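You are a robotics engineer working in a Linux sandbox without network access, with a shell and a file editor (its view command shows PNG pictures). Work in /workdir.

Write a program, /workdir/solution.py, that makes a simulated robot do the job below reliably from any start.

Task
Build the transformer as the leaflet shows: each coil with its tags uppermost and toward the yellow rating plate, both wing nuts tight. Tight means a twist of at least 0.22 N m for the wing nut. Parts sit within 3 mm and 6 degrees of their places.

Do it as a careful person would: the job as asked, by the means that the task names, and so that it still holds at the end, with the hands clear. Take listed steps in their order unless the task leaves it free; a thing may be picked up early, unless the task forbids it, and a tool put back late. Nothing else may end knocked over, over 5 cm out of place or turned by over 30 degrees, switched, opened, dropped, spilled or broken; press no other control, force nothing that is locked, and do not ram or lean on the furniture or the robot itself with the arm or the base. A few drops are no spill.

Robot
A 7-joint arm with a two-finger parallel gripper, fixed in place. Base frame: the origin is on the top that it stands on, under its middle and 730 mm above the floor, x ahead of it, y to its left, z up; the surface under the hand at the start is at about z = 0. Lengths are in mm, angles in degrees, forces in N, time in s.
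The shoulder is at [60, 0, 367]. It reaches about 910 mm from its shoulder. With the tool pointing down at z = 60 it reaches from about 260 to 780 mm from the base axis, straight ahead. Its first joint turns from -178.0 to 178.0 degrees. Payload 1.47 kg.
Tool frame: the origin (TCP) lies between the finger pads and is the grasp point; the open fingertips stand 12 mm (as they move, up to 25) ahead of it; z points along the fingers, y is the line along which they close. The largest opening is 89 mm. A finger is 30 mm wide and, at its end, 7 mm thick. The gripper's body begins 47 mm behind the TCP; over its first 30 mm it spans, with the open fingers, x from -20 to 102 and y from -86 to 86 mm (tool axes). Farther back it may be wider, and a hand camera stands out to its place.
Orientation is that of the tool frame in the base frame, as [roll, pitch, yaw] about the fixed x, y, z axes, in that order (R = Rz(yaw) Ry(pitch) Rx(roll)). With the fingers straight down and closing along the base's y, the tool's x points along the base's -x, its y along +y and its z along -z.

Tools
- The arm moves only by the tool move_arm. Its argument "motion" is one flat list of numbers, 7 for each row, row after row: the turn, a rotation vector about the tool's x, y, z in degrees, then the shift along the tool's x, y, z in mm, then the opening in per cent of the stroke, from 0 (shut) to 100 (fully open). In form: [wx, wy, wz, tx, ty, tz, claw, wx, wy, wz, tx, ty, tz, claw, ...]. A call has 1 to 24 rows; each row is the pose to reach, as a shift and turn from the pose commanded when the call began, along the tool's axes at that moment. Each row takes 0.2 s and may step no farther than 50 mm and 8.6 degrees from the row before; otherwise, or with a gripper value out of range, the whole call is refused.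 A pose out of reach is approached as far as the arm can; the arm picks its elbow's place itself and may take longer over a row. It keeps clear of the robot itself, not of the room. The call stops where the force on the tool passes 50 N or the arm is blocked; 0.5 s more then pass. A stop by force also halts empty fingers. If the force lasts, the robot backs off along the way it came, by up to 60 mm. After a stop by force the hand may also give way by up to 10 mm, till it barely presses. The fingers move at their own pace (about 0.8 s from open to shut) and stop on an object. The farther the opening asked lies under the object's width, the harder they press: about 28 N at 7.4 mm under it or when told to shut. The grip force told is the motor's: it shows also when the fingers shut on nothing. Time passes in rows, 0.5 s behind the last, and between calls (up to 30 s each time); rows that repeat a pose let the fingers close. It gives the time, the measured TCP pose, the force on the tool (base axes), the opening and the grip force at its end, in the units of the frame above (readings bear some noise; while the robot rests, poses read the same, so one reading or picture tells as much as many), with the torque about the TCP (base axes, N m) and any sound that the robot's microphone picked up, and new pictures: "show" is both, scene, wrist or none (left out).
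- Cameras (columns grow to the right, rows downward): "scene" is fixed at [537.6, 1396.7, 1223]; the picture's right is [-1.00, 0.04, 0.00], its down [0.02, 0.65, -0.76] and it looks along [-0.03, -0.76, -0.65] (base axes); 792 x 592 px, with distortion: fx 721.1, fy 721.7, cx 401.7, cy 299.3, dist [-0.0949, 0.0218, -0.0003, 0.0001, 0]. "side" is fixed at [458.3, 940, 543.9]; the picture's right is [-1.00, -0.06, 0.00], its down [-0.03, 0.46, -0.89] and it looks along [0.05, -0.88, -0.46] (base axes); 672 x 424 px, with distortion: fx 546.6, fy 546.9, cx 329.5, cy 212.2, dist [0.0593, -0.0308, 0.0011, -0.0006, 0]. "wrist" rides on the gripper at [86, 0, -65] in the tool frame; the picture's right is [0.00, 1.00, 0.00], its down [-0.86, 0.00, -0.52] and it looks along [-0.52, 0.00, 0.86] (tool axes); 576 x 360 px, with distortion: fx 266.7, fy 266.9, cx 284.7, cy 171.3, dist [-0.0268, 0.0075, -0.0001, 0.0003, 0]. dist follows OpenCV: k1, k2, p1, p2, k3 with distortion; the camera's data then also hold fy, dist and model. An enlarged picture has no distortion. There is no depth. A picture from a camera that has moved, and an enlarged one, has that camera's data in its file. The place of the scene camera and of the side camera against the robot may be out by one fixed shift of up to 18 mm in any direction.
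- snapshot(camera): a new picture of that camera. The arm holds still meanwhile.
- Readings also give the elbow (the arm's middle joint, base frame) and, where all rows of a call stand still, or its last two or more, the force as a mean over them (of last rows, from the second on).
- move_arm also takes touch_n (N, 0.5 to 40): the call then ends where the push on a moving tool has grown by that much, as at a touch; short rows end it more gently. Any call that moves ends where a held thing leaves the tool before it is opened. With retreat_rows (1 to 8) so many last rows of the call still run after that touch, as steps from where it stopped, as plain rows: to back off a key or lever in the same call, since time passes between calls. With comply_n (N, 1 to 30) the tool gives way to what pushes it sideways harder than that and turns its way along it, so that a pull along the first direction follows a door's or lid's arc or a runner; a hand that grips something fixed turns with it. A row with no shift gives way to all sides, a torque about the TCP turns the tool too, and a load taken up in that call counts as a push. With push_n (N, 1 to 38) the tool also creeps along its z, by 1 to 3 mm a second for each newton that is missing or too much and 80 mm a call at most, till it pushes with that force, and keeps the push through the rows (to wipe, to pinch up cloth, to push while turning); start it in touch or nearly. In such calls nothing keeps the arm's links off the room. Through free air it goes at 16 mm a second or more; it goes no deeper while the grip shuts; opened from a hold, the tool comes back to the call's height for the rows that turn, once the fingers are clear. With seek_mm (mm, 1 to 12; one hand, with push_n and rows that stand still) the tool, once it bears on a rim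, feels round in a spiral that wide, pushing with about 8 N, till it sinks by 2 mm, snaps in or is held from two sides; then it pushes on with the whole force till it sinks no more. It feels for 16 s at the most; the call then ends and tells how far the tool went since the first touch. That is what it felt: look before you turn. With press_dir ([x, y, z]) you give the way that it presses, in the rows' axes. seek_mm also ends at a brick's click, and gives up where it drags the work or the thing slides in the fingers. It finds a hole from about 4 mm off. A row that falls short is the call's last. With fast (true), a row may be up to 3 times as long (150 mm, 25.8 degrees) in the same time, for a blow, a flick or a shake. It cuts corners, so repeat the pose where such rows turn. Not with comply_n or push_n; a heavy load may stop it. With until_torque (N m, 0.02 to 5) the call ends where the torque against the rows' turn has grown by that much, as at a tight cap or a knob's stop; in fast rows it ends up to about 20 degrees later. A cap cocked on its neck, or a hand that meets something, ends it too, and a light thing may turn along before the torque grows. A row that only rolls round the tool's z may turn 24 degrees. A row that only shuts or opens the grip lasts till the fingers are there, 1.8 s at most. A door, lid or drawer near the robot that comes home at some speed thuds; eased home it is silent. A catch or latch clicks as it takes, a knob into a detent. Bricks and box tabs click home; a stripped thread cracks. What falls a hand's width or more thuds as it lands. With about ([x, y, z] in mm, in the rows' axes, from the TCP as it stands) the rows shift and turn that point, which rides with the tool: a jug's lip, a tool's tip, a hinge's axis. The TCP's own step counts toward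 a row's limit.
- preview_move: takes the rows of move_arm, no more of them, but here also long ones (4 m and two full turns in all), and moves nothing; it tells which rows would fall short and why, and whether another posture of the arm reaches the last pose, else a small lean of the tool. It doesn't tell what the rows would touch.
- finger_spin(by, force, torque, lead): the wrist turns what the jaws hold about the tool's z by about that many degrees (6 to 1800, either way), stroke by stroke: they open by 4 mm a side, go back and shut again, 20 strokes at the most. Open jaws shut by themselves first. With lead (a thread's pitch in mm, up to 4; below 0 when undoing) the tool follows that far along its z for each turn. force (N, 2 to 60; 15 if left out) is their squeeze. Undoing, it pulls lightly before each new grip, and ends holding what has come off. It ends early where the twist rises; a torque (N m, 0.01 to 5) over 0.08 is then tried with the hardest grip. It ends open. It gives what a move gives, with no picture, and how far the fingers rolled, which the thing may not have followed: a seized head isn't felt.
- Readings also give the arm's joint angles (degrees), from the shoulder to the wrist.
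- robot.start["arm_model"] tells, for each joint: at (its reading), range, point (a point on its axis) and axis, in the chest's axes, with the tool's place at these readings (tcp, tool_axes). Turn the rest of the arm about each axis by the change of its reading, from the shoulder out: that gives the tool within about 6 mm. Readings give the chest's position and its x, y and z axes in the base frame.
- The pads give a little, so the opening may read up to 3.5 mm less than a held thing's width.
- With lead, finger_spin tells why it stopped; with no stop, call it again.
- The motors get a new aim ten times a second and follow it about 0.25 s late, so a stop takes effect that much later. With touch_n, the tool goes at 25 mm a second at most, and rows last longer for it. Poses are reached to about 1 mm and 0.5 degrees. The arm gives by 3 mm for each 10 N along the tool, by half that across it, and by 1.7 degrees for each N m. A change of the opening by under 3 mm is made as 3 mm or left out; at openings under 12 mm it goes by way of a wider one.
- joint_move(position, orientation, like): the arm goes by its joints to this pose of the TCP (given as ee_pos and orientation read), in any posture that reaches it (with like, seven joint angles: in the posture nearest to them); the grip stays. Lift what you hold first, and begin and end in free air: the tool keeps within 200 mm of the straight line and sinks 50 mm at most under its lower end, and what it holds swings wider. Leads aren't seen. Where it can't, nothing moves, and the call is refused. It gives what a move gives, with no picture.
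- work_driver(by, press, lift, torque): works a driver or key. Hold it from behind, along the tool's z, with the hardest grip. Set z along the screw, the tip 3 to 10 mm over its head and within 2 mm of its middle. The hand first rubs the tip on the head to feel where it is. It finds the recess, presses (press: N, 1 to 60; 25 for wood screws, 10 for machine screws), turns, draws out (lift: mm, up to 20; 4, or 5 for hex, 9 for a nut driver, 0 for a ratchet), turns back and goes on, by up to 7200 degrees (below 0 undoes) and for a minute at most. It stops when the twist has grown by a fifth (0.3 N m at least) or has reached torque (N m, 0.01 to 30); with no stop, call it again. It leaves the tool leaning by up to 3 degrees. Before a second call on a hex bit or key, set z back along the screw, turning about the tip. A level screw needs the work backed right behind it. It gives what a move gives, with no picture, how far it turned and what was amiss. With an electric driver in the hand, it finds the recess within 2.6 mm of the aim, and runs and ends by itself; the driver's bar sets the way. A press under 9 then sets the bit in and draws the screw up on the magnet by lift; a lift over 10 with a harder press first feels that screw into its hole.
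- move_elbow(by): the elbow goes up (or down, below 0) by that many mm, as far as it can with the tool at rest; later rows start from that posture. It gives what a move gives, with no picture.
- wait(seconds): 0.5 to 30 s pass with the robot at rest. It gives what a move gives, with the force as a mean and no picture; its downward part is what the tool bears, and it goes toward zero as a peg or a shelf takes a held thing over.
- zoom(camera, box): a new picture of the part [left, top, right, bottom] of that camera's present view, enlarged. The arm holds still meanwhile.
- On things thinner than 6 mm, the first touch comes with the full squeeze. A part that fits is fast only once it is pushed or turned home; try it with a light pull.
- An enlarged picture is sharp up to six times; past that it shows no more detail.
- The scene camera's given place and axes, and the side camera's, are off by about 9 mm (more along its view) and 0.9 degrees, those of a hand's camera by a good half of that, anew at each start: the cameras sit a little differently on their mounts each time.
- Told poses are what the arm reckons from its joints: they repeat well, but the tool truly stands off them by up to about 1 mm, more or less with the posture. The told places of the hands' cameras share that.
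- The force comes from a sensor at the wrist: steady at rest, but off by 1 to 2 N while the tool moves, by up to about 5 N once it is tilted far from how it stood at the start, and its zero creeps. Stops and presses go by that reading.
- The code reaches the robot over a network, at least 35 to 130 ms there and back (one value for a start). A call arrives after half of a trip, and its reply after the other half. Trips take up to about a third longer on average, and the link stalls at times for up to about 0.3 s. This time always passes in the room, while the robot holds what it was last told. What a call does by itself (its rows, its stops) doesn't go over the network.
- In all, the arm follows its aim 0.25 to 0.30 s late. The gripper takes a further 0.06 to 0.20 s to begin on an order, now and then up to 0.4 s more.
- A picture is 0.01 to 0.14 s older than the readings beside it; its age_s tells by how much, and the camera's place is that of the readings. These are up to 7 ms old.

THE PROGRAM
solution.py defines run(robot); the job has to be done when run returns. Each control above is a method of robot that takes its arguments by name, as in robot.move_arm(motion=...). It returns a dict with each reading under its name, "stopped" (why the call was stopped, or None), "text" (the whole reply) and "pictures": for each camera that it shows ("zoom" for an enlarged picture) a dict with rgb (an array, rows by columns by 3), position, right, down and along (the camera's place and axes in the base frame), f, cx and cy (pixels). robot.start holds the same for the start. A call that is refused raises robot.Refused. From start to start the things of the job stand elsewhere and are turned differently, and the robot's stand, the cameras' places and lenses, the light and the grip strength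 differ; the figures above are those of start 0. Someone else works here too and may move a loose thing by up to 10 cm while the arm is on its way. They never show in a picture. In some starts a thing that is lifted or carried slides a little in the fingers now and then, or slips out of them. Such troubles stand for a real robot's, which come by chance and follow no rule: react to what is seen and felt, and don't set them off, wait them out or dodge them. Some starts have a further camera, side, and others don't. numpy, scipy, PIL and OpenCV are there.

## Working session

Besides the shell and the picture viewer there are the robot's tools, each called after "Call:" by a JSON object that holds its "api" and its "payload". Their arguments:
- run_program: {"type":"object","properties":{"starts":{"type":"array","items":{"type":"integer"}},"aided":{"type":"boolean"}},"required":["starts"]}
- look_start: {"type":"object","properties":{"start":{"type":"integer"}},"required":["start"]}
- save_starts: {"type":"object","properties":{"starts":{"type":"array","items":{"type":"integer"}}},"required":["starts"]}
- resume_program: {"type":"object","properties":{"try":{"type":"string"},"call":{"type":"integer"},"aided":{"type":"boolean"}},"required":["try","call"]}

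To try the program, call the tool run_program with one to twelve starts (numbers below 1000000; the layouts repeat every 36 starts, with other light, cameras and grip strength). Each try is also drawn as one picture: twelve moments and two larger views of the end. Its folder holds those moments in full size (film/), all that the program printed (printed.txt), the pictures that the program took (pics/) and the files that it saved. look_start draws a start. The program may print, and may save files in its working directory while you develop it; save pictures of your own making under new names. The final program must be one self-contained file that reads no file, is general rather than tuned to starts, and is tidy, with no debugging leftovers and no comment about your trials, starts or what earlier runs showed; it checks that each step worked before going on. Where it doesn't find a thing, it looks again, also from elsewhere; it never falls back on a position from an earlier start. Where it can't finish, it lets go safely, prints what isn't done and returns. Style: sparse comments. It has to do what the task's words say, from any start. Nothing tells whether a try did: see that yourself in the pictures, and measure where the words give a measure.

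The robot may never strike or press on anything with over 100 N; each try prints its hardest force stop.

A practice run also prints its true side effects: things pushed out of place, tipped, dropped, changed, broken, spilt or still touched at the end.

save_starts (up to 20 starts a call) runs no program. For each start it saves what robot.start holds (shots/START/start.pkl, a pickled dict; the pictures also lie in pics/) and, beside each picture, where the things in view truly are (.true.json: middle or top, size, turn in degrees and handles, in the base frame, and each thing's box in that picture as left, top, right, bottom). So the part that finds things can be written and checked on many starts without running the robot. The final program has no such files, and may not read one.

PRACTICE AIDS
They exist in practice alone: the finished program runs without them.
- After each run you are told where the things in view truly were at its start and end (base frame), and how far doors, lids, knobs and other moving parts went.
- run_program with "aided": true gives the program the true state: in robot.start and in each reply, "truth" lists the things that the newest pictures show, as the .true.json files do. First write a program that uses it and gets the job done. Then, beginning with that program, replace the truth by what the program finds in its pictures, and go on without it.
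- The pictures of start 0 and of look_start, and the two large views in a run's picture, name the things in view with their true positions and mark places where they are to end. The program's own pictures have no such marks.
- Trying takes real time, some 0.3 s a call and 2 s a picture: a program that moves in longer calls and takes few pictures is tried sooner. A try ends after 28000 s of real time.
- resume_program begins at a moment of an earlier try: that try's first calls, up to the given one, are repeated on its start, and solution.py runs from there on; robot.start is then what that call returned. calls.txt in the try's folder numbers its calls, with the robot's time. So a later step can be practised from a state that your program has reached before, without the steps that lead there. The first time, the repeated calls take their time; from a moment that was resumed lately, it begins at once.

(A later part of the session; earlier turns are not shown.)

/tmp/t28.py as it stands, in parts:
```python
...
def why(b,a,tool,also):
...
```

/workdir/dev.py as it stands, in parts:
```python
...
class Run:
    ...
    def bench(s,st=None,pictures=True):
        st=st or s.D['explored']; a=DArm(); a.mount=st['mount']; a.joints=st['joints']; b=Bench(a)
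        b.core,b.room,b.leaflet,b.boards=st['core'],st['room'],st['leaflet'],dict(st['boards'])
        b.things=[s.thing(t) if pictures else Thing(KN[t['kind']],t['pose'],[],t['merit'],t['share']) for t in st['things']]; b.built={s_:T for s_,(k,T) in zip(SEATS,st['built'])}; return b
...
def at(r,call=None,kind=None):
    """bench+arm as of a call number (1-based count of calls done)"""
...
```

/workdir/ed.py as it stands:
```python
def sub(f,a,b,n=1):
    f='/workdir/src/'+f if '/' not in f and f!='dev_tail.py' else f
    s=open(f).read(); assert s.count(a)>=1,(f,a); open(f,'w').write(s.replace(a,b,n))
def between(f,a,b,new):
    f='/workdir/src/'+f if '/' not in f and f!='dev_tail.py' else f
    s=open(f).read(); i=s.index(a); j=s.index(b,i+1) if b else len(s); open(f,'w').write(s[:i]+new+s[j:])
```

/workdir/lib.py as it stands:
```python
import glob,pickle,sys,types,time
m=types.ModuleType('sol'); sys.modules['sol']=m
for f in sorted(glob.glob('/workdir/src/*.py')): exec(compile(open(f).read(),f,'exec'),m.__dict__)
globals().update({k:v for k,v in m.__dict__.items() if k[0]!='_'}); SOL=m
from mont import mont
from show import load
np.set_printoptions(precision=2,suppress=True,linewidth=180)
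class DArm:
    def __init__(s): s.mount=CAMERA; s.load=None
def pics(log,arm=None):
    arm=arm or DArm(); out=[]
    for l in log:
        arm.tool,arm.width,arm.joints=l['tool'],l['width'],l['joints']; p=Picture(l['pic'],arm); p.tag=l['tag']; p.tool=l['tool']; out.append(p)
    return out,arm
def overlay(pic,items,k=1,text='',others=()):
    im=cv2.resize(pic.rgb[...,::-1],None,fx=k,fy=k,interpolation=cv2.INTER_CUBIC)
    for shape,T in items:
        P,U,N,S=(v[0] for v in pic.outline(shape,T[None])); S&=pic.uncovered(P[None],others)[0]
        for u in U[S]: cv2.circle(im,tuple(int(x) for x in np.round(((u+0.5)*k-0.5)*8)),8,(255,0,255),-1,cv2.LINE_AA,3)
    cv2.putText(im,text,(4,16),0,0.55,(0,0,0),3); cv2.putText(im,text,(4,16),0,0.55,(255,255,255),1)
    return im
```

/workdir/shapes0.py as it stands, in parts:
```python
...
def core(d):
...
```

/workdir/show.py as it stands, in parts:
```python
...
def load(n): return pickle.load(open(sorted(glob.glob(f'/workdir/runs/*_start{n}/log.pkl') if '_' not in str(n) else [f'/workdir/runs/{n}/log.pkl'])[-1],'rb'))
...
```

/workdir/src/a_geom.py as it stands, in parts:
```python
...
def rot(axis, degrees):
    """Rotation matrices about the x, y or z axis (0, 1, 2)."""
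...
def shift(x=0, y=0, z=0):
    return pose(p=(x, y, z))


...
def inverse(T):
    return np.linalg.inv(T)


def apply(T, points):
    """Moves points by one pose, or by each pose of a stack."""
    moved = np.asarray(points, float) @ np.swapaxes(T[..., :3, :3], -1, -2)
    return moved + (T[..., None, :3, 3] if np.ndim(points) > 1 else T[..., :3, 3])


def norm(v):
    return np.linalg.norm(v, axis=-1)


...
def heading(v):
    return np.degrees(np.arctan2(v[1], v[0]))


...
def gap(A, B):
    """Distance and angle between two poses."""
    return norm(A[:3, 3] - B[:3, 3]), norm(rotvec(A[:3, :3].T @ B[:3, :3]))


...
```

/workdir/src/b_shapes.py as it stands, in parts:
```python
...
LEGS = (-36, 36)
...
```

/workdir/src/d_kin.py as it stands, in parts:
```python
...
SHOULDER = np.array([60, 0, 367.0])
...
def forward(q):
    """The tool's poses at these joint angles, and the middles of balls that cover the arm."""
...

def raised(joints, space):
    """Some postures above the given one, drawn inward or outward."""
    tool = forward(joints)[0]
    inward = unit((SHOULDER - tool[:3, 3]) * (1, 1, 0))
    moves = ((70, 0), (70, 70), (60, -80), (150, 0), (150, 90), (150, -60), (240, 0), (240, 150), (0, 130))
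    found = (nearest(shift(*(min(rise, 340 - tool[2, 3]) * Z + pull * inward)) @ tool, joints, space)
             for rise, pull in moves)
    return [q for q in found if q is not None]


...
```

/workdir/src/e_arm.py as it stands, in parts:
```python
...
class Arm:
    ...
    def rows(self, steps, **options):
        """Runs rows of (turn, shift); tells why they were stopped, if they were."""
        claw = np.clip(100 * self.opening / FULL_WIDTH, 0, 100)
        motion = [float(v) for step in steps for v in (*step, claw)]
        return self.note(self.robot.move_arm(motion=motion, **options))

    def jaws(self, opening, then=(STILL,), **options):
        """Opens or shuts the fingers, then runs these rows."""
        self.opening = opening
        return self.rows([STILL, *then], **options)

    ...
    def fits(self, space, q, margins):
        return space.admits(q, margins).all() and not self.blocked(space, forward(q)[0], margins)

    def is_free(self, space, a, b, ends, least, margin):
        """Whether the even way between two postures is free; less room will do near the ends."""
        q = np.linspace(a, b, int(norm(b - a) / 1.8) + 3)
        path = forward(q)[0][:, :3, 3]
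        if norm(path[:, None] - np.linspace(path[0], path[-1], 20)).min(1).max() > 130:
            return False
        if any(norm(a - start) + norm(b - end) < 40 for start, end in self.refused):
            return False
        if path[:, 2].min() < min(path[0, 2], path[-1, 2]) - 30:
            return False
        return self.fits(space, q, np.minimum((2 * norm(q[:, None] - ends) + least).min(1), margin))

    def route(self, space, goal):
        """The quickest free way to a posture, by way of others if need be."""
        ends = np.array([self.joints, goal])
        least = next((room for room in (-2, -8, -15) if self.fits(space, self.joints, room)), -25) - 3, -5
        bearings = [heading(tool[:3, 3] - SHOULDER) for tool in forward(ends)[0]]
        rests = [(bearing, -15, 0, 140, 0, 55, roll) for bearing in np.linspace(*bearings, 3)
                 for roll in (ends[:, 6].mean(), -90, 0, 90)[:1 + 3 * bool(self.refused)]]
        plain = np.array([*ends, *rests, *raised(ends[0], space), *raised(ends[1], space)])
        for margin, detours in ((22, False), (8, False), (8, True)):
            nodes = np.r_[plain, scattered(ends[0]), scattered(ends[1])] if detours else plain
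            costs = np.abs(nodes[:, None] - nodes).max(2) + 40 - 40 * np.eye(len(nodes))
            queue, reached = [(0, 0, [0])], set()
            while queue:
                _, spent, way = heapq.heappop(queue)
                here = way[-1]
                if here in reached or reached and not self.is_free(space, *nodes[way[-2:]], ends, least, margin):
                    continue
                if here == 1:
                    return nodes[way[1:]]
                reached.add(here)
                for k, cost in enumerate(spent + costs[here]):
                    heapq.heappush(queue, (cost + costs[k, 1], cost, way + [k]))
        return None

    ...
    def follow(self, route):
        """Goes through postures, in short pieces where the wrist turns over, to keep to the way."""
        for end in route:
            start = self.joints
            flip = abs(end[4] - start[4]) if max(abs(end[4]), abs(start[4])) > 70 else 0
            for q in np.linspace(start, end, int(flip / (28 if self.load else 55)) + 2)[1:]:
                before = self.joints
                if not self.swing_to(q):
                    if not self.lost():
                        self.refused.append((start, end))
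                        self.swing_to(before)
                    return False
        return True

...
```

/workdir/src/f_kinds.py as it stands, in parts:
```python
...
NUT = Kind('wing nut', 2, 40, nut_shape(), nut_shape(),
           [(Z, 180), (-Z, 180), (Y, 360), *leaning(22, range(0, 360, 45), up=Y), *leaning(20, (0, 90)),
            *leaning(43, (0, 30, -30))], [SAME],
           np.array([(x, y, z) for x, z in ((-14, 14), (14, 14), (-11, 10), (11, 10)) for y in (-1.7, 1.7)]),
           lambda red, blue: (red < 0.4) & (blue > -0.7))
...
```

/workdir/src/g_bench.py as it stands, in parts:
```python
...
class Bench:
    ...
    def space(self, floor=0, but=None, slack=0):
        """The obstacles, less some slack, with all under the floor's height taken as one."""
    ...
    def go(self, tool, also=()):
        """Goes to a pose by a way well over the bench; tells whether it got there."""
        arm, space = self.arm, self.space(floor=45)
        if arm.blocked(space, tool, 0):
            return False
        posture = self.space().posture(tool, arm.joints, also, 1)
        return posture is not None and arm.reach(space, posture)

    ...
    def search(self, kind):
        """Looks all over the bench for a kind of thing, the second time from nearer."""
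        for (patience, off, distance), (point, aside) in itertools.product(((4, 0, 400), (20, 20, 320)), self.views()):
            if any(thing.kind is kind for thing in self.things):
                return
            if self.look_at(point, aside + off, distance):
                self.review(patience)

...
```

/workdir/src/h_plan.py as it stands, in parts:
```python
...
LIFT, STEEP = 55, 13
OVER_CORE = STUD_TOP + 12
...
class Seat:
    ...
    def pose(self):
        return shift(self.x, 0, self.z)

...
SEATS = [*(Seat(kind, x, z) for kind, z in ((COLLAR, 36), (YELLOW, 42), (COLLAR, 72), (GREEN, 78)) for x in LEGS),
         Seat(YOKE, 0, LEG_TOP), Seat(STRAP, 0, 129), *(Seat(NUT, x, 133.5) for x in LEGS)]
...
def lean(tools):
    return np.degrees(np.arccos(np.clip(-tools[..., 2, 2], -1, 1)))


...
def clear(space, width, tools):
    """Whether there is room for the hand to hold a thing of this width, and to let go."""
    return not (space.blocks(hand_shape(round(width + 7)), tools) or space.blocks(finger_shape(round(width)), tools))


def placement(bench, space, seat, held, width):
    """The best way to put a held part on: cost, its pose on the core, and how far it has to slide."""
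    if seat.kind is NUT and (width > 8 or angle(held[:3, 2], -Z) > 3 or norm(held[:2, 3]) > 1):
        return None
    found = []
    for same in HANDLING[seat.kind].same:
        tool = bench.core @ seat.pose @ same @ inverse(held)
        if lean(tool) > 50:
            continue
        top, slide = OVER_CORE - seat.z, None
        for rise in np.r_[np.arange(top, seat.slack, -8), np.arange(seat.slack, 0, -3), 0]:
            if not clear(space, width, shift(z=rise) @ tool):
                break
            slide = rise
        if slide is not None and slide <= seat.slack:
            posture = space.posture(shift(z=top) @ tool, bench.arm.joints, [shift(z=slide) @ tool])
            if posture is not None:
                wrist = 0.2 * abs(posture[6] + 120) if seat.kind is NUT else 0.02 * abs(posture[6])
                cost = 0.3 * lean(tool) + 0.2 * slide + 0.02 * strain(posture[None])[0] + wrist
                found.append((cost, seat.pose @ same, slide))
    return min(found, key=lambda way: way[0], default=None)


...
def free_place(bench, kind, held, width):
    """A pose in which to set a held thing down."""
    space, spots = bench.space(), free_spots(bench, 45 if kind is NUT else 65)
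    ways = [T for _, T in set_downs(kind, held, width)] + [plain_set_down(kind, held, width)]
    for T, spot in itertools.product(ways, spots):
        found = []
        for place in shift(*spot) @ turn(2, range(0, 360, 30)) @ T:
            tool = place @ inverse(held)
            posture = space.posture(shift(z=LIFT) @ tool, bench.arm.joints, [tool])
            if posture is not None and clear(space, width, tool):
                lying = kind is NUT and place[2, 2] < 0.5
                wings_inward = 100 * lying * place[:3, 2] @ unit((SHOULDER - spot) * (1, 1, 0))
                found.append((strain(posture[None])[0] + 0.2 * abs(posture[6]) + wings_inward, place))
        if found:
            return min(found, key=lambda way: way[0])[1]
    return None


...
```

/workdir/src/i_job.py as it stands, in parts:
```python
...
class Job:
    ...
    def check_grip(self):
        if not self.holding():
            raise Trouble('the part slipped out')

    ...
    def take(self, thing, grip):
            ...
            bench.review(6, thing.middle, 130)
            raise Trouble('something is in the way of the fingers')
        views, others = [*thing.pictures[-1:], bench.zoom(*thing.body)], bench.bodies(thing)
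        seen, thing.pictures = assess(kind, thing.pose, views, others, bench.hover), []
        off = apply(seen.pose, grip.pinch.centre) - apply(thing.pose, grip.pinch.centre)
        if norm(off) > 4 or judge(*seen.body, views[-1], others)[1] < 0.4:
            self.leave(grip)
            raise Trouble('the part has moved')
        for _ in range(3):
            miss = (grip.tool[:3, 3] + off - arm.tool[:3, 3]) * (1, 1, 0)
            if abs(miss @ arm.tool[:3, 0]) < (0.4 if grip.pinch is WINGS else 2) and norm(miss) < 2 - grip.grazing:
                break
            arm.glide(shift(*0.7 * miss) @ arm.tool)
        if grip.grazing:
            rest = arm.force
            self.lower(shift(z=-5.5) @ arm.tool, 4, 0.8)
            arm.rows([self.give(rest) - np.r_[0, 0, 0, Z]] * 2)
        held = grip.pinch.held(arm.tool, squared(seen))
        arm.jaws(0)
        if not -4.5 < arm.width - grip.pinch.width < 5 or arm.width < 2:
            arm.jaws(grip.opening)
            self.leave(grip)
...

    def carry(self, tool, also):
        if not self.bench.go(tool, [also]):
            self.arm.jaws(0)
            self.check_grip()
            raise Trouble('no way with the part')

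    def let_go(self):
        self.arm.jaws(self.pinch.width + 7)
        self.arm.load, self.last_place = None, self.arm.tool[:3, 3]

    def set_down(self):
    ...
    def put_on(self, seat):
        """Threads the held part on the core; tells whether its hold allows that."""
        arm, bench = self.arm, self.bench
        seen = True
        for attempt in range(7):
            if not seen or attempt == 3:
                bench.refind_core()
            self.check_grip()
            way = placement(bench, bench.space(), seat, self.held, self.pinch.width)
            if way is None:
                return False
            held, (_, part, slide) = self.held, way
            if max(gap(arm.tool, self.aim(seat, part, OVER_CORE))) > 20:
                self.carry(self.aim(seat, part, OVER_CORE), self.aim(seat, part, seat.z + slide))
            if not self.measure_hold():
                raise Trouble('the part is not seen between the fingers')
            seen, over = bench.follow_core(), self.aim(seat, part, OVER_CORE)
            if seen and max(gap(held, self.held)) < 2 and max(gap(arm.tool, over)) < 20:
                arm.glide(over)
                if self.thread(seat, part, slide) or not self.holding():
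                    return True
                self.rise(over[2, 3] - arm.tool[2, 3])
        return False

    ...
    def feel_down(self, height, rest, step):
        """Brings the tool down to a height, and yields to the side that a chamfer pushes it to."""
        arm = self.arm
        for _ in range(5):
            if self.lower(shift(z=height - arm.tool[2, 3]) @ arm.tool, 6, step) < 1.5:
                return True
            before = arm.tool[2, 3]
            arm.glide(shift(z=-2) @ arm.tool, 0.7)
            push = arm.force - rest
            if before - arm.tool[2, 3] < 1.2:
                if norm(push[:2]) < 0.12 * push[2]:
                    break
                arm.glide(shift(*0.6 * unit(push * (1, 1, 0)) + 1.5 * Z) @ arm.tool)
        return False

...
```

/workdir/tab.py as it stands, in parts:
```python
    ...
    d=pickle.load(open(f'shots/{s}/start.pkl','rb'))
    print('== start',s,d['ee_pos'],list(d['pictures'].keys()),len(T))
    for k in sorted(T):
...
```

```bash
cd /workdir && python - <<'E'
from ed import *
sub('d_kin.py','''def raised(joints, space):''','''def bulge(a, b):
    """How far the tool strays or sinks on the even way between two postures; one move may do up to 1."""
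    path = forward(np.linspace(a, b, 20))[0][:, :3, 3]
    aside = norm(path[:, None] - np.linspace(path[0], path[-1], 40)).min(1).max()
    return max(aside / 130, (path[[0, -1], 2].min() - path[:, 2].min()) / 30)


def raised(joints, space):''')
between('e_arm.py','    def is_free(','    def route(','''    def is_free(self, space, a, b, ends, least, margin):
        """Whether the even way between two postures is free; less room will do near the ends."""
        if any(norm(a - start) + norm(b - end) < 40 for start, end in self.refused):
            return False
        q = np.linspace(a, b, int(norm(b - a) / 1.8) + 3)
        return self.fits(space, q, np.minimum((2 * norm(q[:, None] - ends) + least).min(1), margin))

''')
sub('e_arm.py','''                if here in reached or reached and not self.is_free(space, *nodes[way[-2:]], ends, least, margin):
                    continue
''','''                leg = nodes[way[-2:]]
                if here in reached or reached and not (
                        (detours or bulge(*leg) < 1) and self.is_free(space, *leg, ends, least, margin)):
                    continue
''')
sub('e_arm.py','''        """Goes through postures, in short pieces where the wrist turns over, to keep to the way."""''','''        """Goes through postures; short pieces keep it to the way where that bends or the wrist turns over."""''')
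sub('e_arm.py','''            for q in np.linspace(start, end, int(flip / (28 if self.load else 55)) + 2)[1:]:''','''            pieces = 1 + int(max(flip / (28 if self.load else 55), 0.95 * bulge(start, end)))
            for q in np.linspace(start, end, pieces + 1)[1:]:''')
between('i_job.py','    def carry(','    def let_go(','''    def carry(self, tool, also):
        """Takes the held part to a pose; tells whether there was a way."""
        if self.bench.go(tool, [also]):
            return True
        self.arm.jaws(0)
        self.check_grip()
        self.bench.failed.append(tool)
        return False

''')
sub('i_job.py','''        for _ in range(3):
            held, place = self.held, free_place(bench, kind, self.held, self.pinch.width)
            if place is None:
                break
            self.carry(shift(z=LIFT) @ place @ inverse(held), place @ inverse(held))
''','''        for _ in range(5):
            held, place = self.held, free_place(bench, kind, self.held, self.pinch.width)
            if place is None:
                break
            if not self.carry(shift(z=LIFT) @ place @ inverse(held), place @ inverse(held)):
                continue
''')
sub('i_job.py','''            if max(gap(arm.tool, self.aim(seat, part, OVER_CORE))) > 20:
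                self.carry(self.aim(seat, part, OVER_CORE), self.aim(seat, part, seat.z + slide))
''','''            over, home = self.aim(seat, part, OVER_CORE), self.aim(seat, part, seat.z + slide)
            if max(gap(arm.tool, over)) > 20 and not self.carry(over, home):
                continue
''')
sub('h_plan.py','''        tool = bench.core @ seat.pose @ same @ inverse(held)
        if lean(tool) > 50:
            continue
        top, slide = OVER_CORE - seat.z, None
''','''        tool = bench.core @ seat.pose @ same @ inverse(held)
        top, slide = OVER_CORE - seat.z, None
        failures = bench.failures(shift(z=top) @ tool)
        if lean(tool) > 50 or failures > 1:
            continue
''')
sub('h_plan.py','''                found.append((cost, seat.pose @ same, slide))''','''                found.append((cost + 40 * failures, seat.pose @ same, slide))''')
sub('h_plan.py','''            if posture is not None and clear(space, width, tool):
                lying''','''            if posture is not None and clear(space, width, tool) and not bench.failures(shift(z=LIFT) @ tool):
                lying''')
E
cat > /tmp/t32.py <<'E'
import sys; sys.path.insert(0,'/workdir')
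from dev import *
exec(open('/tmp/t28.py').read().split("r=Run('026_start53')")[0])
r=Run('027_start45'); seat=SEATS[11]
b,a=at(r,568,NUT); print(b.core[:3,3],heading(b.core[:3,0]))
way=placement(b,b.space(),seat,a.load.pose,3.4); print(way)
aim=lambda h: b.core@shift(z=h-seat.z)@way[1]@inverse(a.load.pose)
why(b,a,aim(OVER_CORE),[aim(seat.z+way[2])])
E
python /tmp/t32.py; ./lg.sh 027_start38 'install ======== collar -36 72' 170 | head -50
```

```text
[302.66 -20.82  -0.01] -134.89870038132756
(np.float64(2.7058175433590517), array([[ -0.87,   0.5 ,   0.  ,  36.  ],
       [ -0.5 ,  -0.87,   0.  ,   0.  ],
       [  0.  ,   0.  ,   1.  , 133.5 ],
       [  0.  ,   0.  ,   0.  ,   1.  ]]), np.float64(0.0))
 blocked False 4.0 goal [ -90.61  -14.88   67.69  148.62 -156.81  -39.77 -117.  ] from [-99.1  16.9  -0.6 142.9   0.6  20.2  -9.7] [True, True, True, True, True] ([False, True, True, True, True, True, True], np.True_)
 route [[ -95.78  -52.47   54.82  145.77 -118.9   -36.56  -74.97]
 [ -90.61  -14.88   67.69  148.62 -156.81  -39.77 -117.  ]] 1.3318333625793457
   [ -82.  -26.   53.  144. -154.  -56. -123.] [278. -47. 259.] True ..................
   [ -72.  -40.   36.  157. -153.  -60. -132.] [209. -32. 259.] True ................................
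   [-116.  -22.   89.  129. -151.  -55. -120.] [356. -64. 249.] True ..........................
   [ -79.  -32.   44.  136. -156.  -71. -123.] [278. -47. 339.] True ............................
   [ -79.  -32.   44.  136. -156.  -71. -123.] [278. -47. 340.] True ............................
[250 388s] install ======== collar -36 72
[250 388s] choose -> collar [ 102.5 -236.8   19.4] tilt 0 yaw 135 m185 s0.78 p[28, 38] cost 26 Y lean 0 tcp [ 102.5 -236.8   36.3] open 62 slant 0  
[254 396s] add collar [ 103.1 -236.5   19.6] tilt 0 yaw 135 m171 s0.76 p[28, 38, 101]
[277 425s] slide_on slide 8 lean 1 off [ -0.1   0.5 108.6]
[278 427s] feel_down -> True z -0.4 F [-0.1 -0.3 -0.2]
[279 429s] feel_down -> True z 0.3 F [-0.1 -0.1  0.2]
[282 432s] seated -> True [0.3 0.5 1.8] [ 0.4 -0.6 -0.3] m93 s0.74 p109
[282 432s] install ======== collar 36 72
[282 432s] choose -> collar [ 158.8 -179.9   19.4] tilt 0 yaw 45 m186 s0.78 p[29, 39] cost 19 X lean 15 tcp [ 162.3 -183.4   37.7] open 62 slant 0  
[286 439s] add collar [ 159.  -180.    19.7] tilt 0 yaw 45 m188 s0.80 p[29, 39, 110]
[302 457s] slide_on slide 8 lean 15 off [ -0.2   0.2 108.6]
[303 460s] feel_down -> True z 0.0 F [ 0.2  0.1 -0.2]
[304 461s] feel_down -> True z 0.3 F [ 0.2 -0.1 -0.3]
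[307 465s] seated -> True [-0.1 -0.2  1.2] [ 0.4 -0.   0.1] m116 s0.84 p118
[307 465s] install ======== green coil -36 78
[307 465s] choose -> green coil [ 173.1 -307.    21.2] tilt 0 yaw -135 m293 s0.86 p[30, 40] cost 3 X lean 0 tcp [ 177.  -310.9   33.8] open 64 slant 0  
[311 470s] add green coil [ 172.5 -306.9   21.5] tilt 0 yaw -135 m287 s0.85 p[30, 40, 119]
[326 487s] slide_on slide 5 lean 0 off [  0.1  -0.3 109.5]
[327 491s] feel_down -> True z -0.0 F [-0.1  0.3  0.1]
[328 492s] feel_down -> True z -0.2 F [-0.3  0.3 -0.1]
[331 496s] seated -> True [ 0.3 -0.3  0.2] [ 0.3 -0.  -0.3] m227 s0.83 p127
[331 496s] install ======== green coil 36 78
[331 496s] choose -> green coil [566.9 199.5  18.6] tilt 11 yaw -29 m240 s0.84 p[8, 17] cost 12 X lean 11 tcp [571.6 207.   34.8] open 64 slant 0  
[334 500s] add green coil [567.1 199.3  19.3] tilt 11 yaw -29 m237 s0.82 p[8, 17, 128]
[351 520s] slide_on slide 8 lean 1 off [  0.4   0.  108.1]
[352 522s]   stop: move_arm stopped in row 9: the force on the tool changed by as much as was aske  [-0.9  0.   0.1]
[352 522s] lower -> short 3.2 z 126.4 F [-0.9  0.   0.1]
[354 525s] feel_down -> True z -0.8 F [-2.3  0.9 -0.2]
[355 526s] feel_down -> True z 0.5 F [-2.6  1.3  0.8]
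[358 529s] seated -> True [-0.4 -0.3  0.6] [ 0.3 -0.2  0.2] m231 s0.84 p136
[358 529s] install ======== yoke 0 105
[358 529s] choose -> yoke [642.7  97.5  21.5] tilt 1 yaw -155 m210 s0.91 p[9, 18] cost 3 Y lean 0 tcp [642.7  97.5  37.3] open 39 slant 0  
[361 534s] add yoke [642.1  97.   21.2] tilt 0 yaw -155 m231 s0.91 p[9, 18, 137]
[376 549s] slide_on slide 0 lean 1 off [  0.2   0.2 143.8]
[377 551s]   stop: move_arm stopped in row 8: the force on the tool changed by as much as was aske  [ 0.2  0.3 -4.2]
[377 551s] lower -> short 4.8 z 167.7 F [ 0.2  0.3 -4.2]
[380 554s]   stop: move_arm stopped in row 3: the force on the tool changed by as much as was aske  [ 0.6  1.3 -3.6]
[380 554s] lower -> short 3.9 z 166.8 F [ 0.6  1.3 -3.6]
[382 557s] feel_down -> True z 0.1 F [2.  5.2 2.1]
[383 558s]   stop: move_arm stopped in row 3: the force on the tool changed by as much as was aske  [ 1.   0.9 -4.1]
[383 558s] lower -> short 24.1 z 158.0 F [ 1.   0.9 -4.1]
[385 561s]   stop: move_arm stopped in row 6: the force on the tool changed by as much as was aske  [ 0.2  1.1 -4.9]
[385 561s] lower -> short 2.6 z 136.5 F [ 0.2  1.1 -4.9]
[388 564s] feel_down -> True z 0.3 F [ 0.5  0.4 -0.1]
[391 567s] seated -> True [-0.5  0.2 -0.1] [ 0.2 -0.8  0.1] m122 s0.86 p145
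[391 567s] install ======== strap 0 129
[391 567s] choose -> strap [  99.3 -360.6   19.3] tilt 0 yaw 135 m206 s0.88 p[31, 41] cost 4 Y lean 0 tcp [  99.3 -360.6   37.9] open 44 slant 0  
[395 574s] add strap [  98.8 -360.1   19.6] tilt 0 yaw 135 m192 s0.88 p[31, 41, 146]
[411 589s] slide_on slide 0 lean 0 off [  0.1   0.3 143.7]
[412 591s]   stop: move_arm stopped in row 8: the force on the tool changed by as much as was aske  [ 0.   1.1 -0.2]
```

```bash
cd /workdir && awk -F'[][ ]' '$2>=150 && $2<=250' runs/027_start38/debug.txt | cut -c1-200; python - <<'E'
import pickle,numpy as np
np.set_printoptions(precision=0,suppress=True,linewidth=170)
D=pickle.load(open('/workdir/runs/027_start38/dev.pkl','rb'))
for i,c in enumerate(D['calls'][170:220],171):
    r=c[2]
    if c[0]!='zoom': print(i,c[0][:5],r.get('time_s'),r.get('ee_pos'),np.array(r.get('orientation')),np.array(r.get('joint angles')),r.get('force'),r.get('width'),(r.get('stopped') or '')[:90])
E
```

```text
[150 246s] lower -> short -0.4 z 111.3 F [ 0.1  0.5 -1.8]
[150 246s] feel_down -> True z -0.4 F [ 0.  -0.2  0.3]
[150 246s] slide_on -> True
[150 246s] put_on -> True
[153 250s] seated -> True [-0.2 -0.6  0.4] [-0.7  0.  -0.3] m106 s0.77 p76
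[153 250s] install ======== yellow coil 36 42
[153 250s] choose -> yellow coil [ 278.6 -299.9   20.9] tilt 11 yaw -127 m313 s0.83 p[27, 37] cost 17 X lean 5 tcp [ 281.9 -302.7   34.4] open 64 slant 0  
[157 260s] add yellow coil [ 278.4 -301.    21.7] tilt 11 yaw -127 m294 s0.82 p[27, 37, 77]
[157 260s] review 78
[159 264s] approach -> cost 17 X lean 4 tcp [ 281.8 -303.9   35.1] open 64 slant 0  
[160 267s] lower -> short 0.7 z 35.8 F [-0.3  0.4 -0.5]
[164 271s] hold True held [ 4.1  0.3 29.4] rot [ 0.1 15.8  0.1] w 49.9 moved [0.3 0.2] s0.69 p80
[164 271s] take -> held [ 4.1  0.3 29.4] rot [ 0.1 15.8  0.1] w 49.9
[172 282s] hold True held [ 3.9  0.3 29.5] rot [ 0.1 15.8  0. ] w 49.9 moved [0.2 0.1] s0.69 p81
[173 282s] core True [302.7 -91.    0.2] -135.0 d [-1.5  0.8  0.1] s0.81 p82
[175 287s] lower -> short -0.1 z 138.6 F [ 0.1  0.4 -2.5]
[176 287s] hold True held [ 3.9  0.3 29.5] rot [ 0.1 15.7 -0. ] w 49.9 moved [0.  0.1] s0.67 p83
[177 287s] core True [303.4 -91.4   0.3] -135.0 d [ 0.7 -0.3  0.1] s0.86 p84
[179 290s] slide_on slide 26 lean 16 off [  0.3  -0.2 108.6]
[180 293s] lower -> short -0.7 z 128.0 F [ 1.3 -1.1 -2.7]
[180 293s] feel_down -> True z -0.7 F [ 1.4 -1.4 -0.3]
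[181 295s]   stop: move_arm stopped in row 3: the arm was blocked (arm near the robot's body); the  [ 1.   0.6 -1.7]
[181 295s] lower -> short 25.4 z 124.1 F [ 1.   0.6 -1.7]
[183 297s] lower -> short 24.0 z 122.7 F [ 0.4  0.4 -2.1]
[185 300s]   stop: move_arm stopped in row 1: the arm was blocked (arm near the robot's body); the  [ 0.2  0.4 -2.5]
[185 300s] lower -> short 21.5 z 120.2 F [ 0.2  0.4 -2.5]
[188 303s] lower -> short 23.2 z 121.9 F [ 5.8 -5.2 -1.9]
[191 306s] lower -> short 22.4 z 121.1 F [ 4.5 -4.9 -3.1]
[192 308s] feel_down -> False z 20.4 F [ 4.1 -4.6  0.5]
[192 308s] slide_on -> False
[194 310s] hold True held [ 3.8  0.3 29.5] rot [ 0.  15.8 -0.2] w 49.9 moved [0.1 0.2] s0.67 p85
[195 310s] core True [304.8 -92.9  -0.1] -134.3 d [ 1.4 -1.5 -0.3] s0.83 p86
[197 315s] lower -> short -0.0 z 138.4 F [ 0.5  0.4 -2.1]
[198 315s] hold True held [ 3.8  0.3 29.5] rot [-0.  15.8 -0.1] w 49.9 moved [0.  0.1] s0.67 p87
[199 315s] core True [304.7 -93.2   0.2] -134.3 d [-0.1 -0.4  0.3] s0.83 p88
[199 315s] slide_on slide 26 lean 15 off [ -0.2  -0.2 108.7]
[200 319s] lower -> short 0.7 z 129.5 F [-0.3  0.2 -1.9]
[200 319s] feel_down -> True z 0.7 F [-0.8 -0.2  0.2]
[201 321s]   stop: move_arm stopped in row 4: the arm was blocked (arm near the robot's body); the  [-0.2 -0.1 -2.3]
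[201 321s] lower -> short 23.9 z 122.7 F [-0.2 -0.1 -2.3]
[203 327s]   stop: move_arm stopped in row 5: the arm was blocked (arm near the robot's body); the  [-0.2  0.3 -2.3]
[203 327s] lower -> short 13.2 z 112.0 F [-0.2  0.3 -2.3]
[205 331s]   stop: move_arm stopped in row 3: the arm was blocked (arm near the robot's body); the  [-0.6  1.  -2.1]
[205 331s] lower -> short 8.9 z 107.7 F [-0.6  1.  -2.1]
[207 333s] lower -> short 7.6 z 106.4 F [-0.4  0.6 -2.1]
[210 336s] lower -> short 8.1 z 106.9 F [ 1.2 -2.6 -1.8]
[212 338s] feel_down -> False z 7.7 F [-0.1 -0.8  0.1]
[212 338s] slide_on -> False
[218 345s] hold True held [ 3.9  0.3 29.4] rot [-0.1 16.  -0.2] w 49.9 moved [0.  0.2] s0.66 p89
[219 345s] core False [304.7 -93.2   0.2] -134.3 d [0. 0. 0.] s0.19 p90
[226 356s] look_at -> (True, (array([304.7, -93.2,   0.2]), 0))
[231 356s] core True [ 341.9 -119.1    0.4] -107.0 d [ 37.2 -25.9   0.3] s0.74 p95
[239 372s] hold True held [ 3.9  0.4 29.3] rot [-0.1 16.  -0.2] w 49.9 moved [0.1 0.1] s0.67 p96
[240 372s] core True [ 340.4 -118.     0.5] -107.7 d [-1.5  1.1  0. ] s0.78 p97
[242 378s] lower -> short -0.6 z 138.3 F [-0.3  0.  -2.5]
[243 378s] hold True held [ 3.9  0.3 29.4] rot [-0.1 16.  -0.2] w 49.9 moved [0.1 0.1] s0.62 p98
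[244 378s] core True [ 340.9 -117.8    0.2] -107.6 d [ 0.5  0.2 -0.3] s0.82 p99
[245 380s] slide_on slide 26 lean 16 off [  0.2  -0.  108.3]
[246 382s] lower -> short -0.4 z 128.1 F [ 0.1 -0.2 -2.3]
[246 382s] feel_down -> True z -0.4 F [ 0.   0.  -0.3]
[247 385s]   stop: move_arm stopped in row 8: the force on the tool changed by as much as was aske  [ 0.1  0.  -2.4]
[247 385s] lower -> short 0.8 z 99.3 F [ 0.1  0.  -2.4]
[247 385s] feel_down -> True z 0.8 F [ 0.   0.2 -0.4]
[247 385s] slide_on -> True
[247 385s] put_on -> True
[250 388s] seated -> True [ 0.2 -0.4  0.5] [-0.2 -0.1 -0.8] m191 s0.81 p100
[250 388s] install ======== collar -36 72
[250 388s] choose -> collar [ 102.5 -236.8   19.4] tilt 0 yaw 135 m185 s0.78 p[28, 38] cost 26 Y lean 0 tcp [ 102.5 -236.8   36.3] open 62 slant 0  
171 joint 282.2 [276.4, -115.7, 182.5] [180.  16. 135.] [ -1. -13. -11. 157. 153. -25.  56.] [0.1, 0.2, -2.1] 49.9 
174 move_ 284.2 [275.3, -115.2, 183.1] [180.  16. 135.] [ -1. -14. -11. 158. 153. -25.  56.] [0.0, 0.3, -2.4] 49.9 
175 move_ 286.8 [274.5, -113.7, 138.6] [180.  15. 135.] [ -7.  -5.  -2. 161. 143. -15.  72.] [0.1, 0.4, -2.5] 49.9 
178 move_ 288.7 [275.8, -113.9, 137.7] [180.  16. 135.] [ -8.  -5.   2. 162. 139. -14.  77.] [-0.4, 0.6, -2.4] 49.9 
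179 move_ 289.6 [275.0, -114.4, 138.4] [-180.   16.  135.] [ -8.  -5.   2. 161. 140. -15.  77.] [-0.1, 0.3, -2.4] 49.9 
180 move_ 293.0 [275.1, -114.3, 128.0] [-180.   16.  135.] [-12.  -4.   9. 164. 128. -12.  93.] [1.3, -1.1, -2.7] 49.9 
181 move_ 295.2 [275.1, -114.6, 124.1] [-180.   15.  135.] [-55.  -3.  51. 163. 133. -11.  87.] [1.0, 0.6, -1.7] 49.9 stopped in row 3: the arm was blocked (arm near the robot's body); the commanded pose is n
182 move_ 296.4 [275.1, -114.6, 122.6] [-180.   15.  135.] [-56.  -3.  54. 164. 129. -10.  92.] [0.2, 0.2, -2.1] 49.9 
183 move_ 297.2 [275.1, -114.5, 122.7] [-180.   15.  135.] [-56.  -3.  53. 164. 129. -10.  92.] [0.4, 0.4, -2.1] 49.9 
184 move_ 298.8 [275.1, -114.5, 120.2] [-180.   15.  135.] [-59.  -3.  58. 165. 123. -10. 100.] [0.3, 0.6, -2.7] 49.9 
185 move_ 299.5 [275.1, -114.5, 120.2] [-180.   15.  135.] [-59.  -3.  58. 165. 123. -10. 100.] [0.2, 0.4, -2.5] 49.9 stopped in row 1: the arm was blocked (arm near the robot's body); the commanded pose is n
186 move_ 301.1 [279.0, -116.8, 121.7] [-180.   16.  134.] [-55.  -4.  54. 166. 118. -10. 106.] [-2.5, -3.0, -3.6] 49.9 
187 move_ 301.9 [277.3, -116.2, 122.0] [-180.   16.  135.] [-54.  -4.  54. 166. 119. -10. 104.] [5.3, -4.9, -1.5] 49.9 
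188 move_ 302.7 [277.3, -116.2, 121.9] [-180.   16.  135.] [-54.  -4.  54. 166. 119. -10. 104.] [5.8, -5.2, -1.9] 49.9 
189 move_ 304.3 [277.2, -116.2, 121.2] [-180.   16.  135.] [-49.  -4.  50. 168. 113.  -9. 112.] [5.9, -5.8, -1.7] 49.9 
190 move_ 305.1 [277.2, -116.3, 121.1] [-180.   16.  135.] [-48.  -4.  49. 168. 114. -10. 110.] [4.8, -5.0, -3.6] 49.9 
191 move_ 305.9 [277.2, -116.3, 121.1] [-180.   16.  135.] [-48.  -4.  49. 168. 114. -10. 110.] [4.5, -4.9, -3.1] 49.9 
192 move_ 307.5 [277.3, -116.2, 119.1] [-180.   16.  135.] [-43.  -4.  45. 170. 106.  -9. 120.] [4.0, -4.3, -1.9] 49.9 
193 move_ 310.4 [275.0, -115.5, 180.6] [-180.   15.  135.] [ 26. -16. -32. 160. 138. -28.  76.] [0.1, 0.4, -2.8] 49.9 
196 move_ 312.4 [276.8, -116.0, 182.5] [180.  16. 136.] [ 26. -17. -33. 160. 138. -28.  74.] [-0.1, 0.0, -2.5] 49.9 
197 move_ 314.8 [277.0, -116.0, 138.4] [-180.   15.  136.] [ 22.  -6. -26. 163. 130. -16.  88.] [0.5, 0.4, -2.1] 49.9 
200 move_ 318.6 [277.3, -116.4, 129.5] [-180.   15.  136.] [ 19.  -4. -21. 165. 123. -14.  97.] [-0.3, 0.2, -1.9] 49.9 
201 move_ 321.3 [277.4, -116.0, 122.7] [-179.   15.  135.] [-44.  -2.  42. 164. 125. -11.  96.] [-0.2, -0.1, -2.3] 49.9 stopped in row 4: the arm was blocked (arm near the robot's body); the commanded pose is n
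202 move_ 322.5 [277.1, -116.2, 120.7] [-179.   15.  136.] [-45.  -2.  44. 165. 120. -11. 101.] [0.1, 0.3, -2.0] 49.9 
203 move_ 326.6 [277.7, -116.5, 112.0] [-179.   14.  136.] [-21.  -2.  22. 172.  89. -10. 136.] [-0.2, 0.3, -2.3] 49.9 stopped in row 5: the arm was blocked (arm near the robot's body); the commanded pose is n
204 move_ 328.1 [277.8, -116.7, 110.7] [-179.   14.  136.] [-21.  -1.  22. 172.  89. -10. 136.] [-0.1, 0.4, -2.6] 49.9 
205 move_ 331.1 [277.9, -116.5, 107.7] [-179.   14.  136.] [-14.  -1.  14. 173.  82. -10. 142.] [-0.6, 1.0, -2.1] 49.9 stopped in row 3: the arm was blocked (arm near the robot's body); the commanded pose is n
206 move_ 332.3 [278.1, -116.2, 106.4] [-179.   14.  136.] [-14.  -1.  14. 173.  81. -10. 143.] [-0.3, 0.5, -2.3] 49.9 
207 move_ 333.1 [278.1, -116.2, 106.4] [-179.   14.  136.] [-14.  -1.  14. 173.  81. -10. 143.] [-0.4, 0.6, -2.1] 49.9 
208 move_ 334.3 [278.0, -116.3, 105.5] [-179.   14.  136.] [-14.  -0.  14. 174.  80. -11. 145.] [-0.6, 0.6, -2.6] 49.9 
209 move_ 335.1 [277.9, -116.2, 107.2] [-179.   14.  136.] [-14.  -1.  14. 174.  79. -11. 146.] [1.8, -1.3, -2.3] 49.9 
210 move_ 336.1 [278.0, -116.1, 106.9] [-179.   14.  136.] [-13.  -1.  14. 174.  78. -11. 146.] [1.2, -2.6, -1.8] 49.9 
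211 move_ 337.4 [278.0, -116.1, 106.7] [-179.   14.  136.] [-14.  -1.  14. 174.  77. -11. 147.] [2.4, -2.1, -2.4] 49.9 
212 move_ 338.1 [278.0, -116.1, 106.5] [-179.   14.  136.] [-14.  -1.  14. 174.  78. -11. 147.] [0.4, -0.4, -2.0] 49.9 
213 move_ 339.0 [277.8, -116.1, 109.5] [-179.   14.  136.] [-13.  -0.  14. 171.  93. -11. 132.] [1.8, -2.2, -3.4] 49.9 
214 joint 341.3 [370.3, -119.4, 230.4] [-162.   36.  165.] [-14. -12.  29. 166.  96. -28. 116.] [0.0, -0.2, -1.9] 49.9 
215 joint 342.5 [323.5, -144.8, 212.6] [-166.   29.  154.] [ -9. -13.  16. 164. 114. -27.  96.] [0.1, 0.0, -2.2] 49.9 
216 joint 343.7 [288.8, -139.5, 193.3] [-172.   22.  144.] [ -6. -13.   3. 160. 134. -26.  76.] [-0.2, 0.0, -2.2] 49.9 
217 joint 344.9 [277.1, -116.5, 182.6] [-180.   16.  136.] [  0. -13. -12. 157. 152. -25.  57.] [0.1, -0.3, -1.9] 49.9 
220 joint 347.8 [380.9, -164.5, 229.6] [-171.   33.  172.] [ -2. -16. -12. 154. 129. -11.  44.] [0.2, 0.0, -2.3] 49.9 
```

```bash
cd /workdir && python - <<'E'
import pickle,numpy as np
D=pickle.load(open('/workdir/runs/027_start38/dev.pkl','rb'))
for i in (181,183,188,207,213):
    print(i,len(D['calls'][i-1][1]['motion'])//7,D['calls'][i-1][2]['text'][:420],'\n')
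E
cat > /tmp/t33.py <<'E'
import sys; sys.path.insert(0,'/workdir')
from dev import *
import re
L=open('/workdir/tab.txt').read().split('== start ')[1:]
out=[]
for blk in L:
    n=int(blk.split()[0]); m=re.search(r'transformer core \[(.*?)\] r=\d+ \[.*?\] (\S+)',blk)
    if not m: print('none',n); continue
    c=np.array(eval(m.group(1))); yaw=float(m.group(2))
    out.append((min(norm((c+rot(2,yaw)@(x*X)-SHOULDER)[:2]) for x in LEGS).round(),max(norm((c+rot(2,yaw)@(x*X)-SHOULDER)[:2]) for x in LEGS).round(),n))
print([tuple(int(v) for v in o) for o in sorted(out)])
# all calls that fell short or were blocked
for d in sorted(glob.glob('/workdir/runs/02[3-7]_*')):
    D=pickle.load(open(d+'/dev.pkl','rb'))
    for i,c in enumerate(D['calls'],1):
        t=c[2].get('text','')
        if c[0]=='move_arm' and ('short' in t or 'blocked' in t or 'reach' in t):
            T=pose(Rotation.from_euler('xyz',c[2]['orientation'],degrees=True).as_matrix(),c[2]['ee_pos'])
            print(d[-11:],i,np.round(c[2]['joint angles']).astype(int),'d',norm(apply(T,(0,0,-247))-SHOULDER).round(),re.sub(r'\s+',' ',t)[:90])
E
python /tmp/t33.py
```

```text
181 8 time_s: 295.2
ee_pos: [275.1, -114.6, 124.1]
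orientation: [-179.7, 15.4, 134.8]
force: [1.0, 0.6, -1.7]
moment: [-0.08, -0.04, -0.01]
width: 49.9
grasp_force: 28.0
joint angles: [-54.8, -3.1, 50.7, 163.1, 133.0, -10.8, 87.0]
elbow: [102.9, 9.0, 661.1]
joints allow a turn about the tool's z of: [140.0, -290.0]
chest position: [-0.1, -0.0, 367.1]
chest axes: [[1.0, 0.0, 0.0], [0.0, 1.0, 0.0], [0.0, 0.0, 1.0]]
stops so  

183 6 time_s: 297.2
ee_pos: [275.1, -114.5, 122.7]
orientation: [-179.7, 15.4, 134.9]
force: [0.4, 0.4, -2.1]
moment: [-0.01, 0.01, -0.01]
width: 49.9
grasp_force: 27.8
joint angles: [-56.3, -3.1, 53.4, 164.0, 129.0, -10.4, 92.2]
elbow: [103.9, 10.9, 661.1]
out of reach, approached as far as the arm can: row 1 (row 1: the arm would meet the robot's body; short by 3.0 mm and 0.0 degrees)
joints allow a turn about the tool's 

188 6 time_s: 302.7
ee_pos: [277.3, -116.2, 121.9]
orientation: [-179.7, 15.9, 135.1]
force: [5.8, -5.2, -1.9]
moment: [-0.12, -0.06, 0.06]
width: 49.9
grasp_force: 27.6
joint angles: [-54.1, -3.8, 53.8, 166.4, 119.2, -9.6, 104.4]
elbow: [101.1, 15.0, 660.8]
out of reach, approached as far as the arm can: row 1 (row 1: the arm would meet the robot's body; short by 4.0 mm and 0.0 degrees)
joints allow a turn about the tool' 

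207 2 time_s: 333.1
ee_pos: [278.1, -116.2, 106.4]
orientation: [-178.8, 13.7, 135.6]
force: [-0.4, 0.6, -2.1]
moment: [-0.04, 0.01, -0.01]
width: 49.9
grasp_force: 27.7
joint angles: [-13.6, -0.6, 14.4, 173.3, 81.4, -10.5, 143.3]
elbow: [109.0, 1.2, 660.9]
out of reach, approached as far as the arm can: row 1 (row 1: the arm would meet the robot's body; short by 4.0 mm and 0.0 degrees)
joints allow a turn about the tool's 

213 7 time_s: 339.0
ee_pos: [277.8, -116.1, 109.5]
orientation: [-178.8, 14.0, 135.6]
force: [1.8, -2.2, -3.4]
moment: [-0.1, -0.06, 0.01]
width: 49.9
grasp_force: 28.0
joint angles: [-12.8, -0.4, 14.1, 170.8, 93.3, -10.7, 131.6]
elbow: [110.0, 1.9, 659.8]
out of reach, approached as far as the arm can: row 1 (row 1: the arm can't take that pose from this posture; short by 8.0 mm and 0.0 degrees)
joints allow a turn about  

none 20
[(223, 269, 9), (223, 269, 29), (223, 269, 30), (248, 278, 2), (248, 278, 3), (248, 278, 5), (248, 278, 26), (248, 288, 28), (267, 306, 4), (267, 306, 14), (267, 306, 25), (274, 323, 32), (291, 349, 8), (291, 349, 15), (291, 349, 19), (291, 349, 31), (293, 340, 6), (293, 340, 7), (293, 340, 11), (293, 340, 23), (293, 340, 24), (293, 340, 33), (307, 361, 1), (307, 361, 17), (325, 378, 10), (325, 378, 21), (325, 378, 34), (360, 417, 0), (360, 417, 13), (360, 417, 22), (360, 417, 27), (378, 430, 12), (378, 430, 16), (378, 430, 18), (378, 430, 35)]
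027_start38 181 [-55  -3  51 163 133 -11  87] d 183.0 time_s: 295.2 ee_pos: [275.1, -114.6, 124.1] orientation: [-179.7, 15.4, 134.8] force: [1.
027_start38 183 [-56  -3  53 164 129 -10  92] d 183.0 time_s: 297.2 ee_pos: [275.1, -114.5, 122.7] orientation: [-179.7, 15.4, 134.9] force: [0.
027_start38 185 [-59  -3  58 165 123 -10 100] d 183.0 time_s: 299.5 ee_pos: [275.1, -114.5, 120.2] orientation: [-179.7, 15.4, 134.9] force: [0.
027_start38 188 [-54  -4  54 166 119 -10 104] d 183.0 time_s: 302.7 ee_pos: [277.3, -116.2, 121.9] orientation: [-179.7, 15.9, 135.1] force: [5.
027_start38 191 [-48  -4  49 168 114 -10 110] d 184.0 time_s: 305.9 ee_pos: [277.2, -116.3, 121.1] orientation: [-179.7, 15.8, 135.0] force: [4.
027_start38 201 [-44  -2  42 164 125 -11  96] d 187.0 time_s: 321.3 ee_pos: [277.4, -116.0, 122.7] orientation: [-179.3, 15.2, 135.4] force: [-0
027_start38 203 [-21  -2  22 172  89 -10 136] d 190.0 time_s: 326.6 ee_pos: [277.7, -116.5, 112.0] orientation: [-179.2, 14.5, 135.5] force: [-0
027_start38 205 [-14  -1  14 173  82 -10 142] d 194.0 time_s: 331.1 ee_pos: [277.9, -116.5, 107.7] orientation: [-178.9, 13.9, 135.5] force: [-0
027_start38 207 [-14  -1  14 173  81 -10 143] d 195.0 time_s: 333.1 ee_pos: [278.1, -116.2, 106.4] orientation: [-178.8, 13.7, 135.6] force: [-0
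027_start38 210 [-13  -1  14 174  78 -11 146] d 194.0 time_s: 336.1 ee_pos: [278.0, -116.1, 106.9] orientation: [-178.7, 14.0, 135.5] force: [1.
027_start38 213 [-13   0  14 171  93 -11 132] d 193.0 time_s: 339.0 ee_pos: [277.8, -116.1, 109.5] orientation: [-178.8, 14.0, 135.6] force: [1.
```

```bash
cd /workdir && cat > /tmp/t33.py <<'E'
import sys; sys.path.insert(0,'/workdir')
from dev import *
for d in sorted(glob.glob('/workdir/runs/02[3-7]_*')):
    D=pickle.load(open(d+'/dev.pkl','rb')); rows=[]
    for i,c in enumerate(D['calls'],1):
        if c[0]=='move_arm':
            T=pose(Rotation.from_euler('xyz',c[2]['orientation'],degrees=True).as_matrix(),c[2]['ee_pos'])
            rows.append((norm(apply(T,(0,0,-247))-SHOULDER),i,c[2]['joint angles'],T[:3,3]))
    rows.sort(key=lambda r:r[0]); m=rows[0]
    if m[0]<270: print(d[-11:],round(m[0]),m[1],np.round(m[2]).astype(int),m[3].round(),'max q4',max(r[2][3] for r in rows), 'n flipped',sum(abs(r[2][4])>80 for r in rows))
E
python /tmp/t33.py
```

```text
023_start39 242 220 [ -55   17  -33  147 -153  -21   22] [ 102. -237.   91.] max q4 173.8 n flipped 26
023_start40 197 198 [ -44   11  -40  156 -154  -17  118] [ 114. -188.   91.] max q4 174.2 n flipped 5
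024_start36 182 209 [  15   10  -53  160 -149  -16   66] [221. -81.  92.] max q4 170.9 n flipped 10
024_start37 167 214 [  27    8  -49  162 -156  -14   50] [222. -34.  92.] max q4 169.1 n flipped 10
024_start67 176 172 [ -52    9   48  160  154  -15 -114] [229. -39.  92.] max q4 175.2 n flipped 6
024_start71 234 204 [ -54   16  -34  148 -153  -20   72] [ 103. -228.   92.] max q4 170.4 n flipped 5
25_start107 234 209 [ -54   16  -33  148 -154  -20   72] [ 103. -228.   91.] max q4 170.4 n flipped 5
025_start44 176 171 [ -48    9   45  160  154  -15 -113] [230. -39.  91.] max q4 175.0 n flipped 6
025_start48 246 221 [ -54   18  -34  146 -152  -21   68] [ 105. -241.   91.] max q4 168.9 n flipped 5
025_start49 208 217 [  -9   13  -42  154 -150  -18   53] [ 215. -135.   92.] max q4 166.9 n flipped 10
025_start54 245 188 [ -54   17  -33  146 -153  -21   68] [ 105. -240.   92.] max q4 168.9 n flipped 12
025_start58 207 200 [   3   13  -39  154 -152  -18   73] [243. -94.  92.] max q4 174.2 n flipped 5
025_start63 209 213 [   1   13  -37  154 -154  -18   74] [244. -96.  92.] max q4 174.1 n flipped 5
025_start66 198 215 [-116  -44   21  157 -156  -50  154] [ 106. -195.  281.] max q4 172.5 n flipped 15
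26_start102 218 438 [-135   14   45  152  152  -21 -109] [  26. -214.  100.] max q4 175.7 n flipped 73
026_start43 172 245 [ -82   10   60  162  145  -15 -128] [ 197. -101.   91.] max q4 173.1 n flipped 5
026_start53 178 176 [  -8    9   47  160  154  -15 -117] [214.  85.  92.] max q4 163.2 n flipped 39
026_start55 178 203 [  29   10  -53  160 -150  -16   83] [230. -39.  92.] max q4 175.0 n flipped 6
026_start57 195 202 [ -48   11   40  156  154  -17 -119] [245. -58.  92.] max q4 174.5 n flipped 5
026_start61 206 176 [ -1   0   4 156 141 -17  85] [310. -79. 138.] max q4 174.9 n flipped 11
026_start64 181 181 [ -28    9   41  159  156  -15 -144] [239.  15.  91.] max q4 173.9 n flipped 39
026_start85 205 184 [  -7   13  -45  155 -148  -18  140] [ 214. -135.   91.] max q4 166.8 n flipped 9
27_start121 205 225 [ -14   12  -36  154 -155  -17   59] [ 214. -135.   92.] max q4 166.9 n flipped 10
027_start38 182 180 [-12  -4   9 164 128 -12  93] [ 275. -114.  128.] max q4 174.4 n flipped 41
027_start41 199 160 [  3  -3 -20 155 161 -19  45] [ 277. -116.  144.] max q4 173.8 n flipped 26
027_start42 204 198 [   5   14  -49  156 -145  -18  148] [ 230. -110.   92.] max q4 166.1 n flipped 6
027_start45 195 217 [-72  10  26 168 -96 -24   5] [320.  -4. 129.] max q4 175.6 n flipped 22
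027_start46 199 178 [  -7   12  -44  156 -152  -17  148] [ 210. -130.   92.] max q4 164.9 n flipped 10
027_start47 209 339 [ -44   12  -46  154 -153  -19   27] [  93. -207.  100.] max q4 168.3 n flipped 10
```

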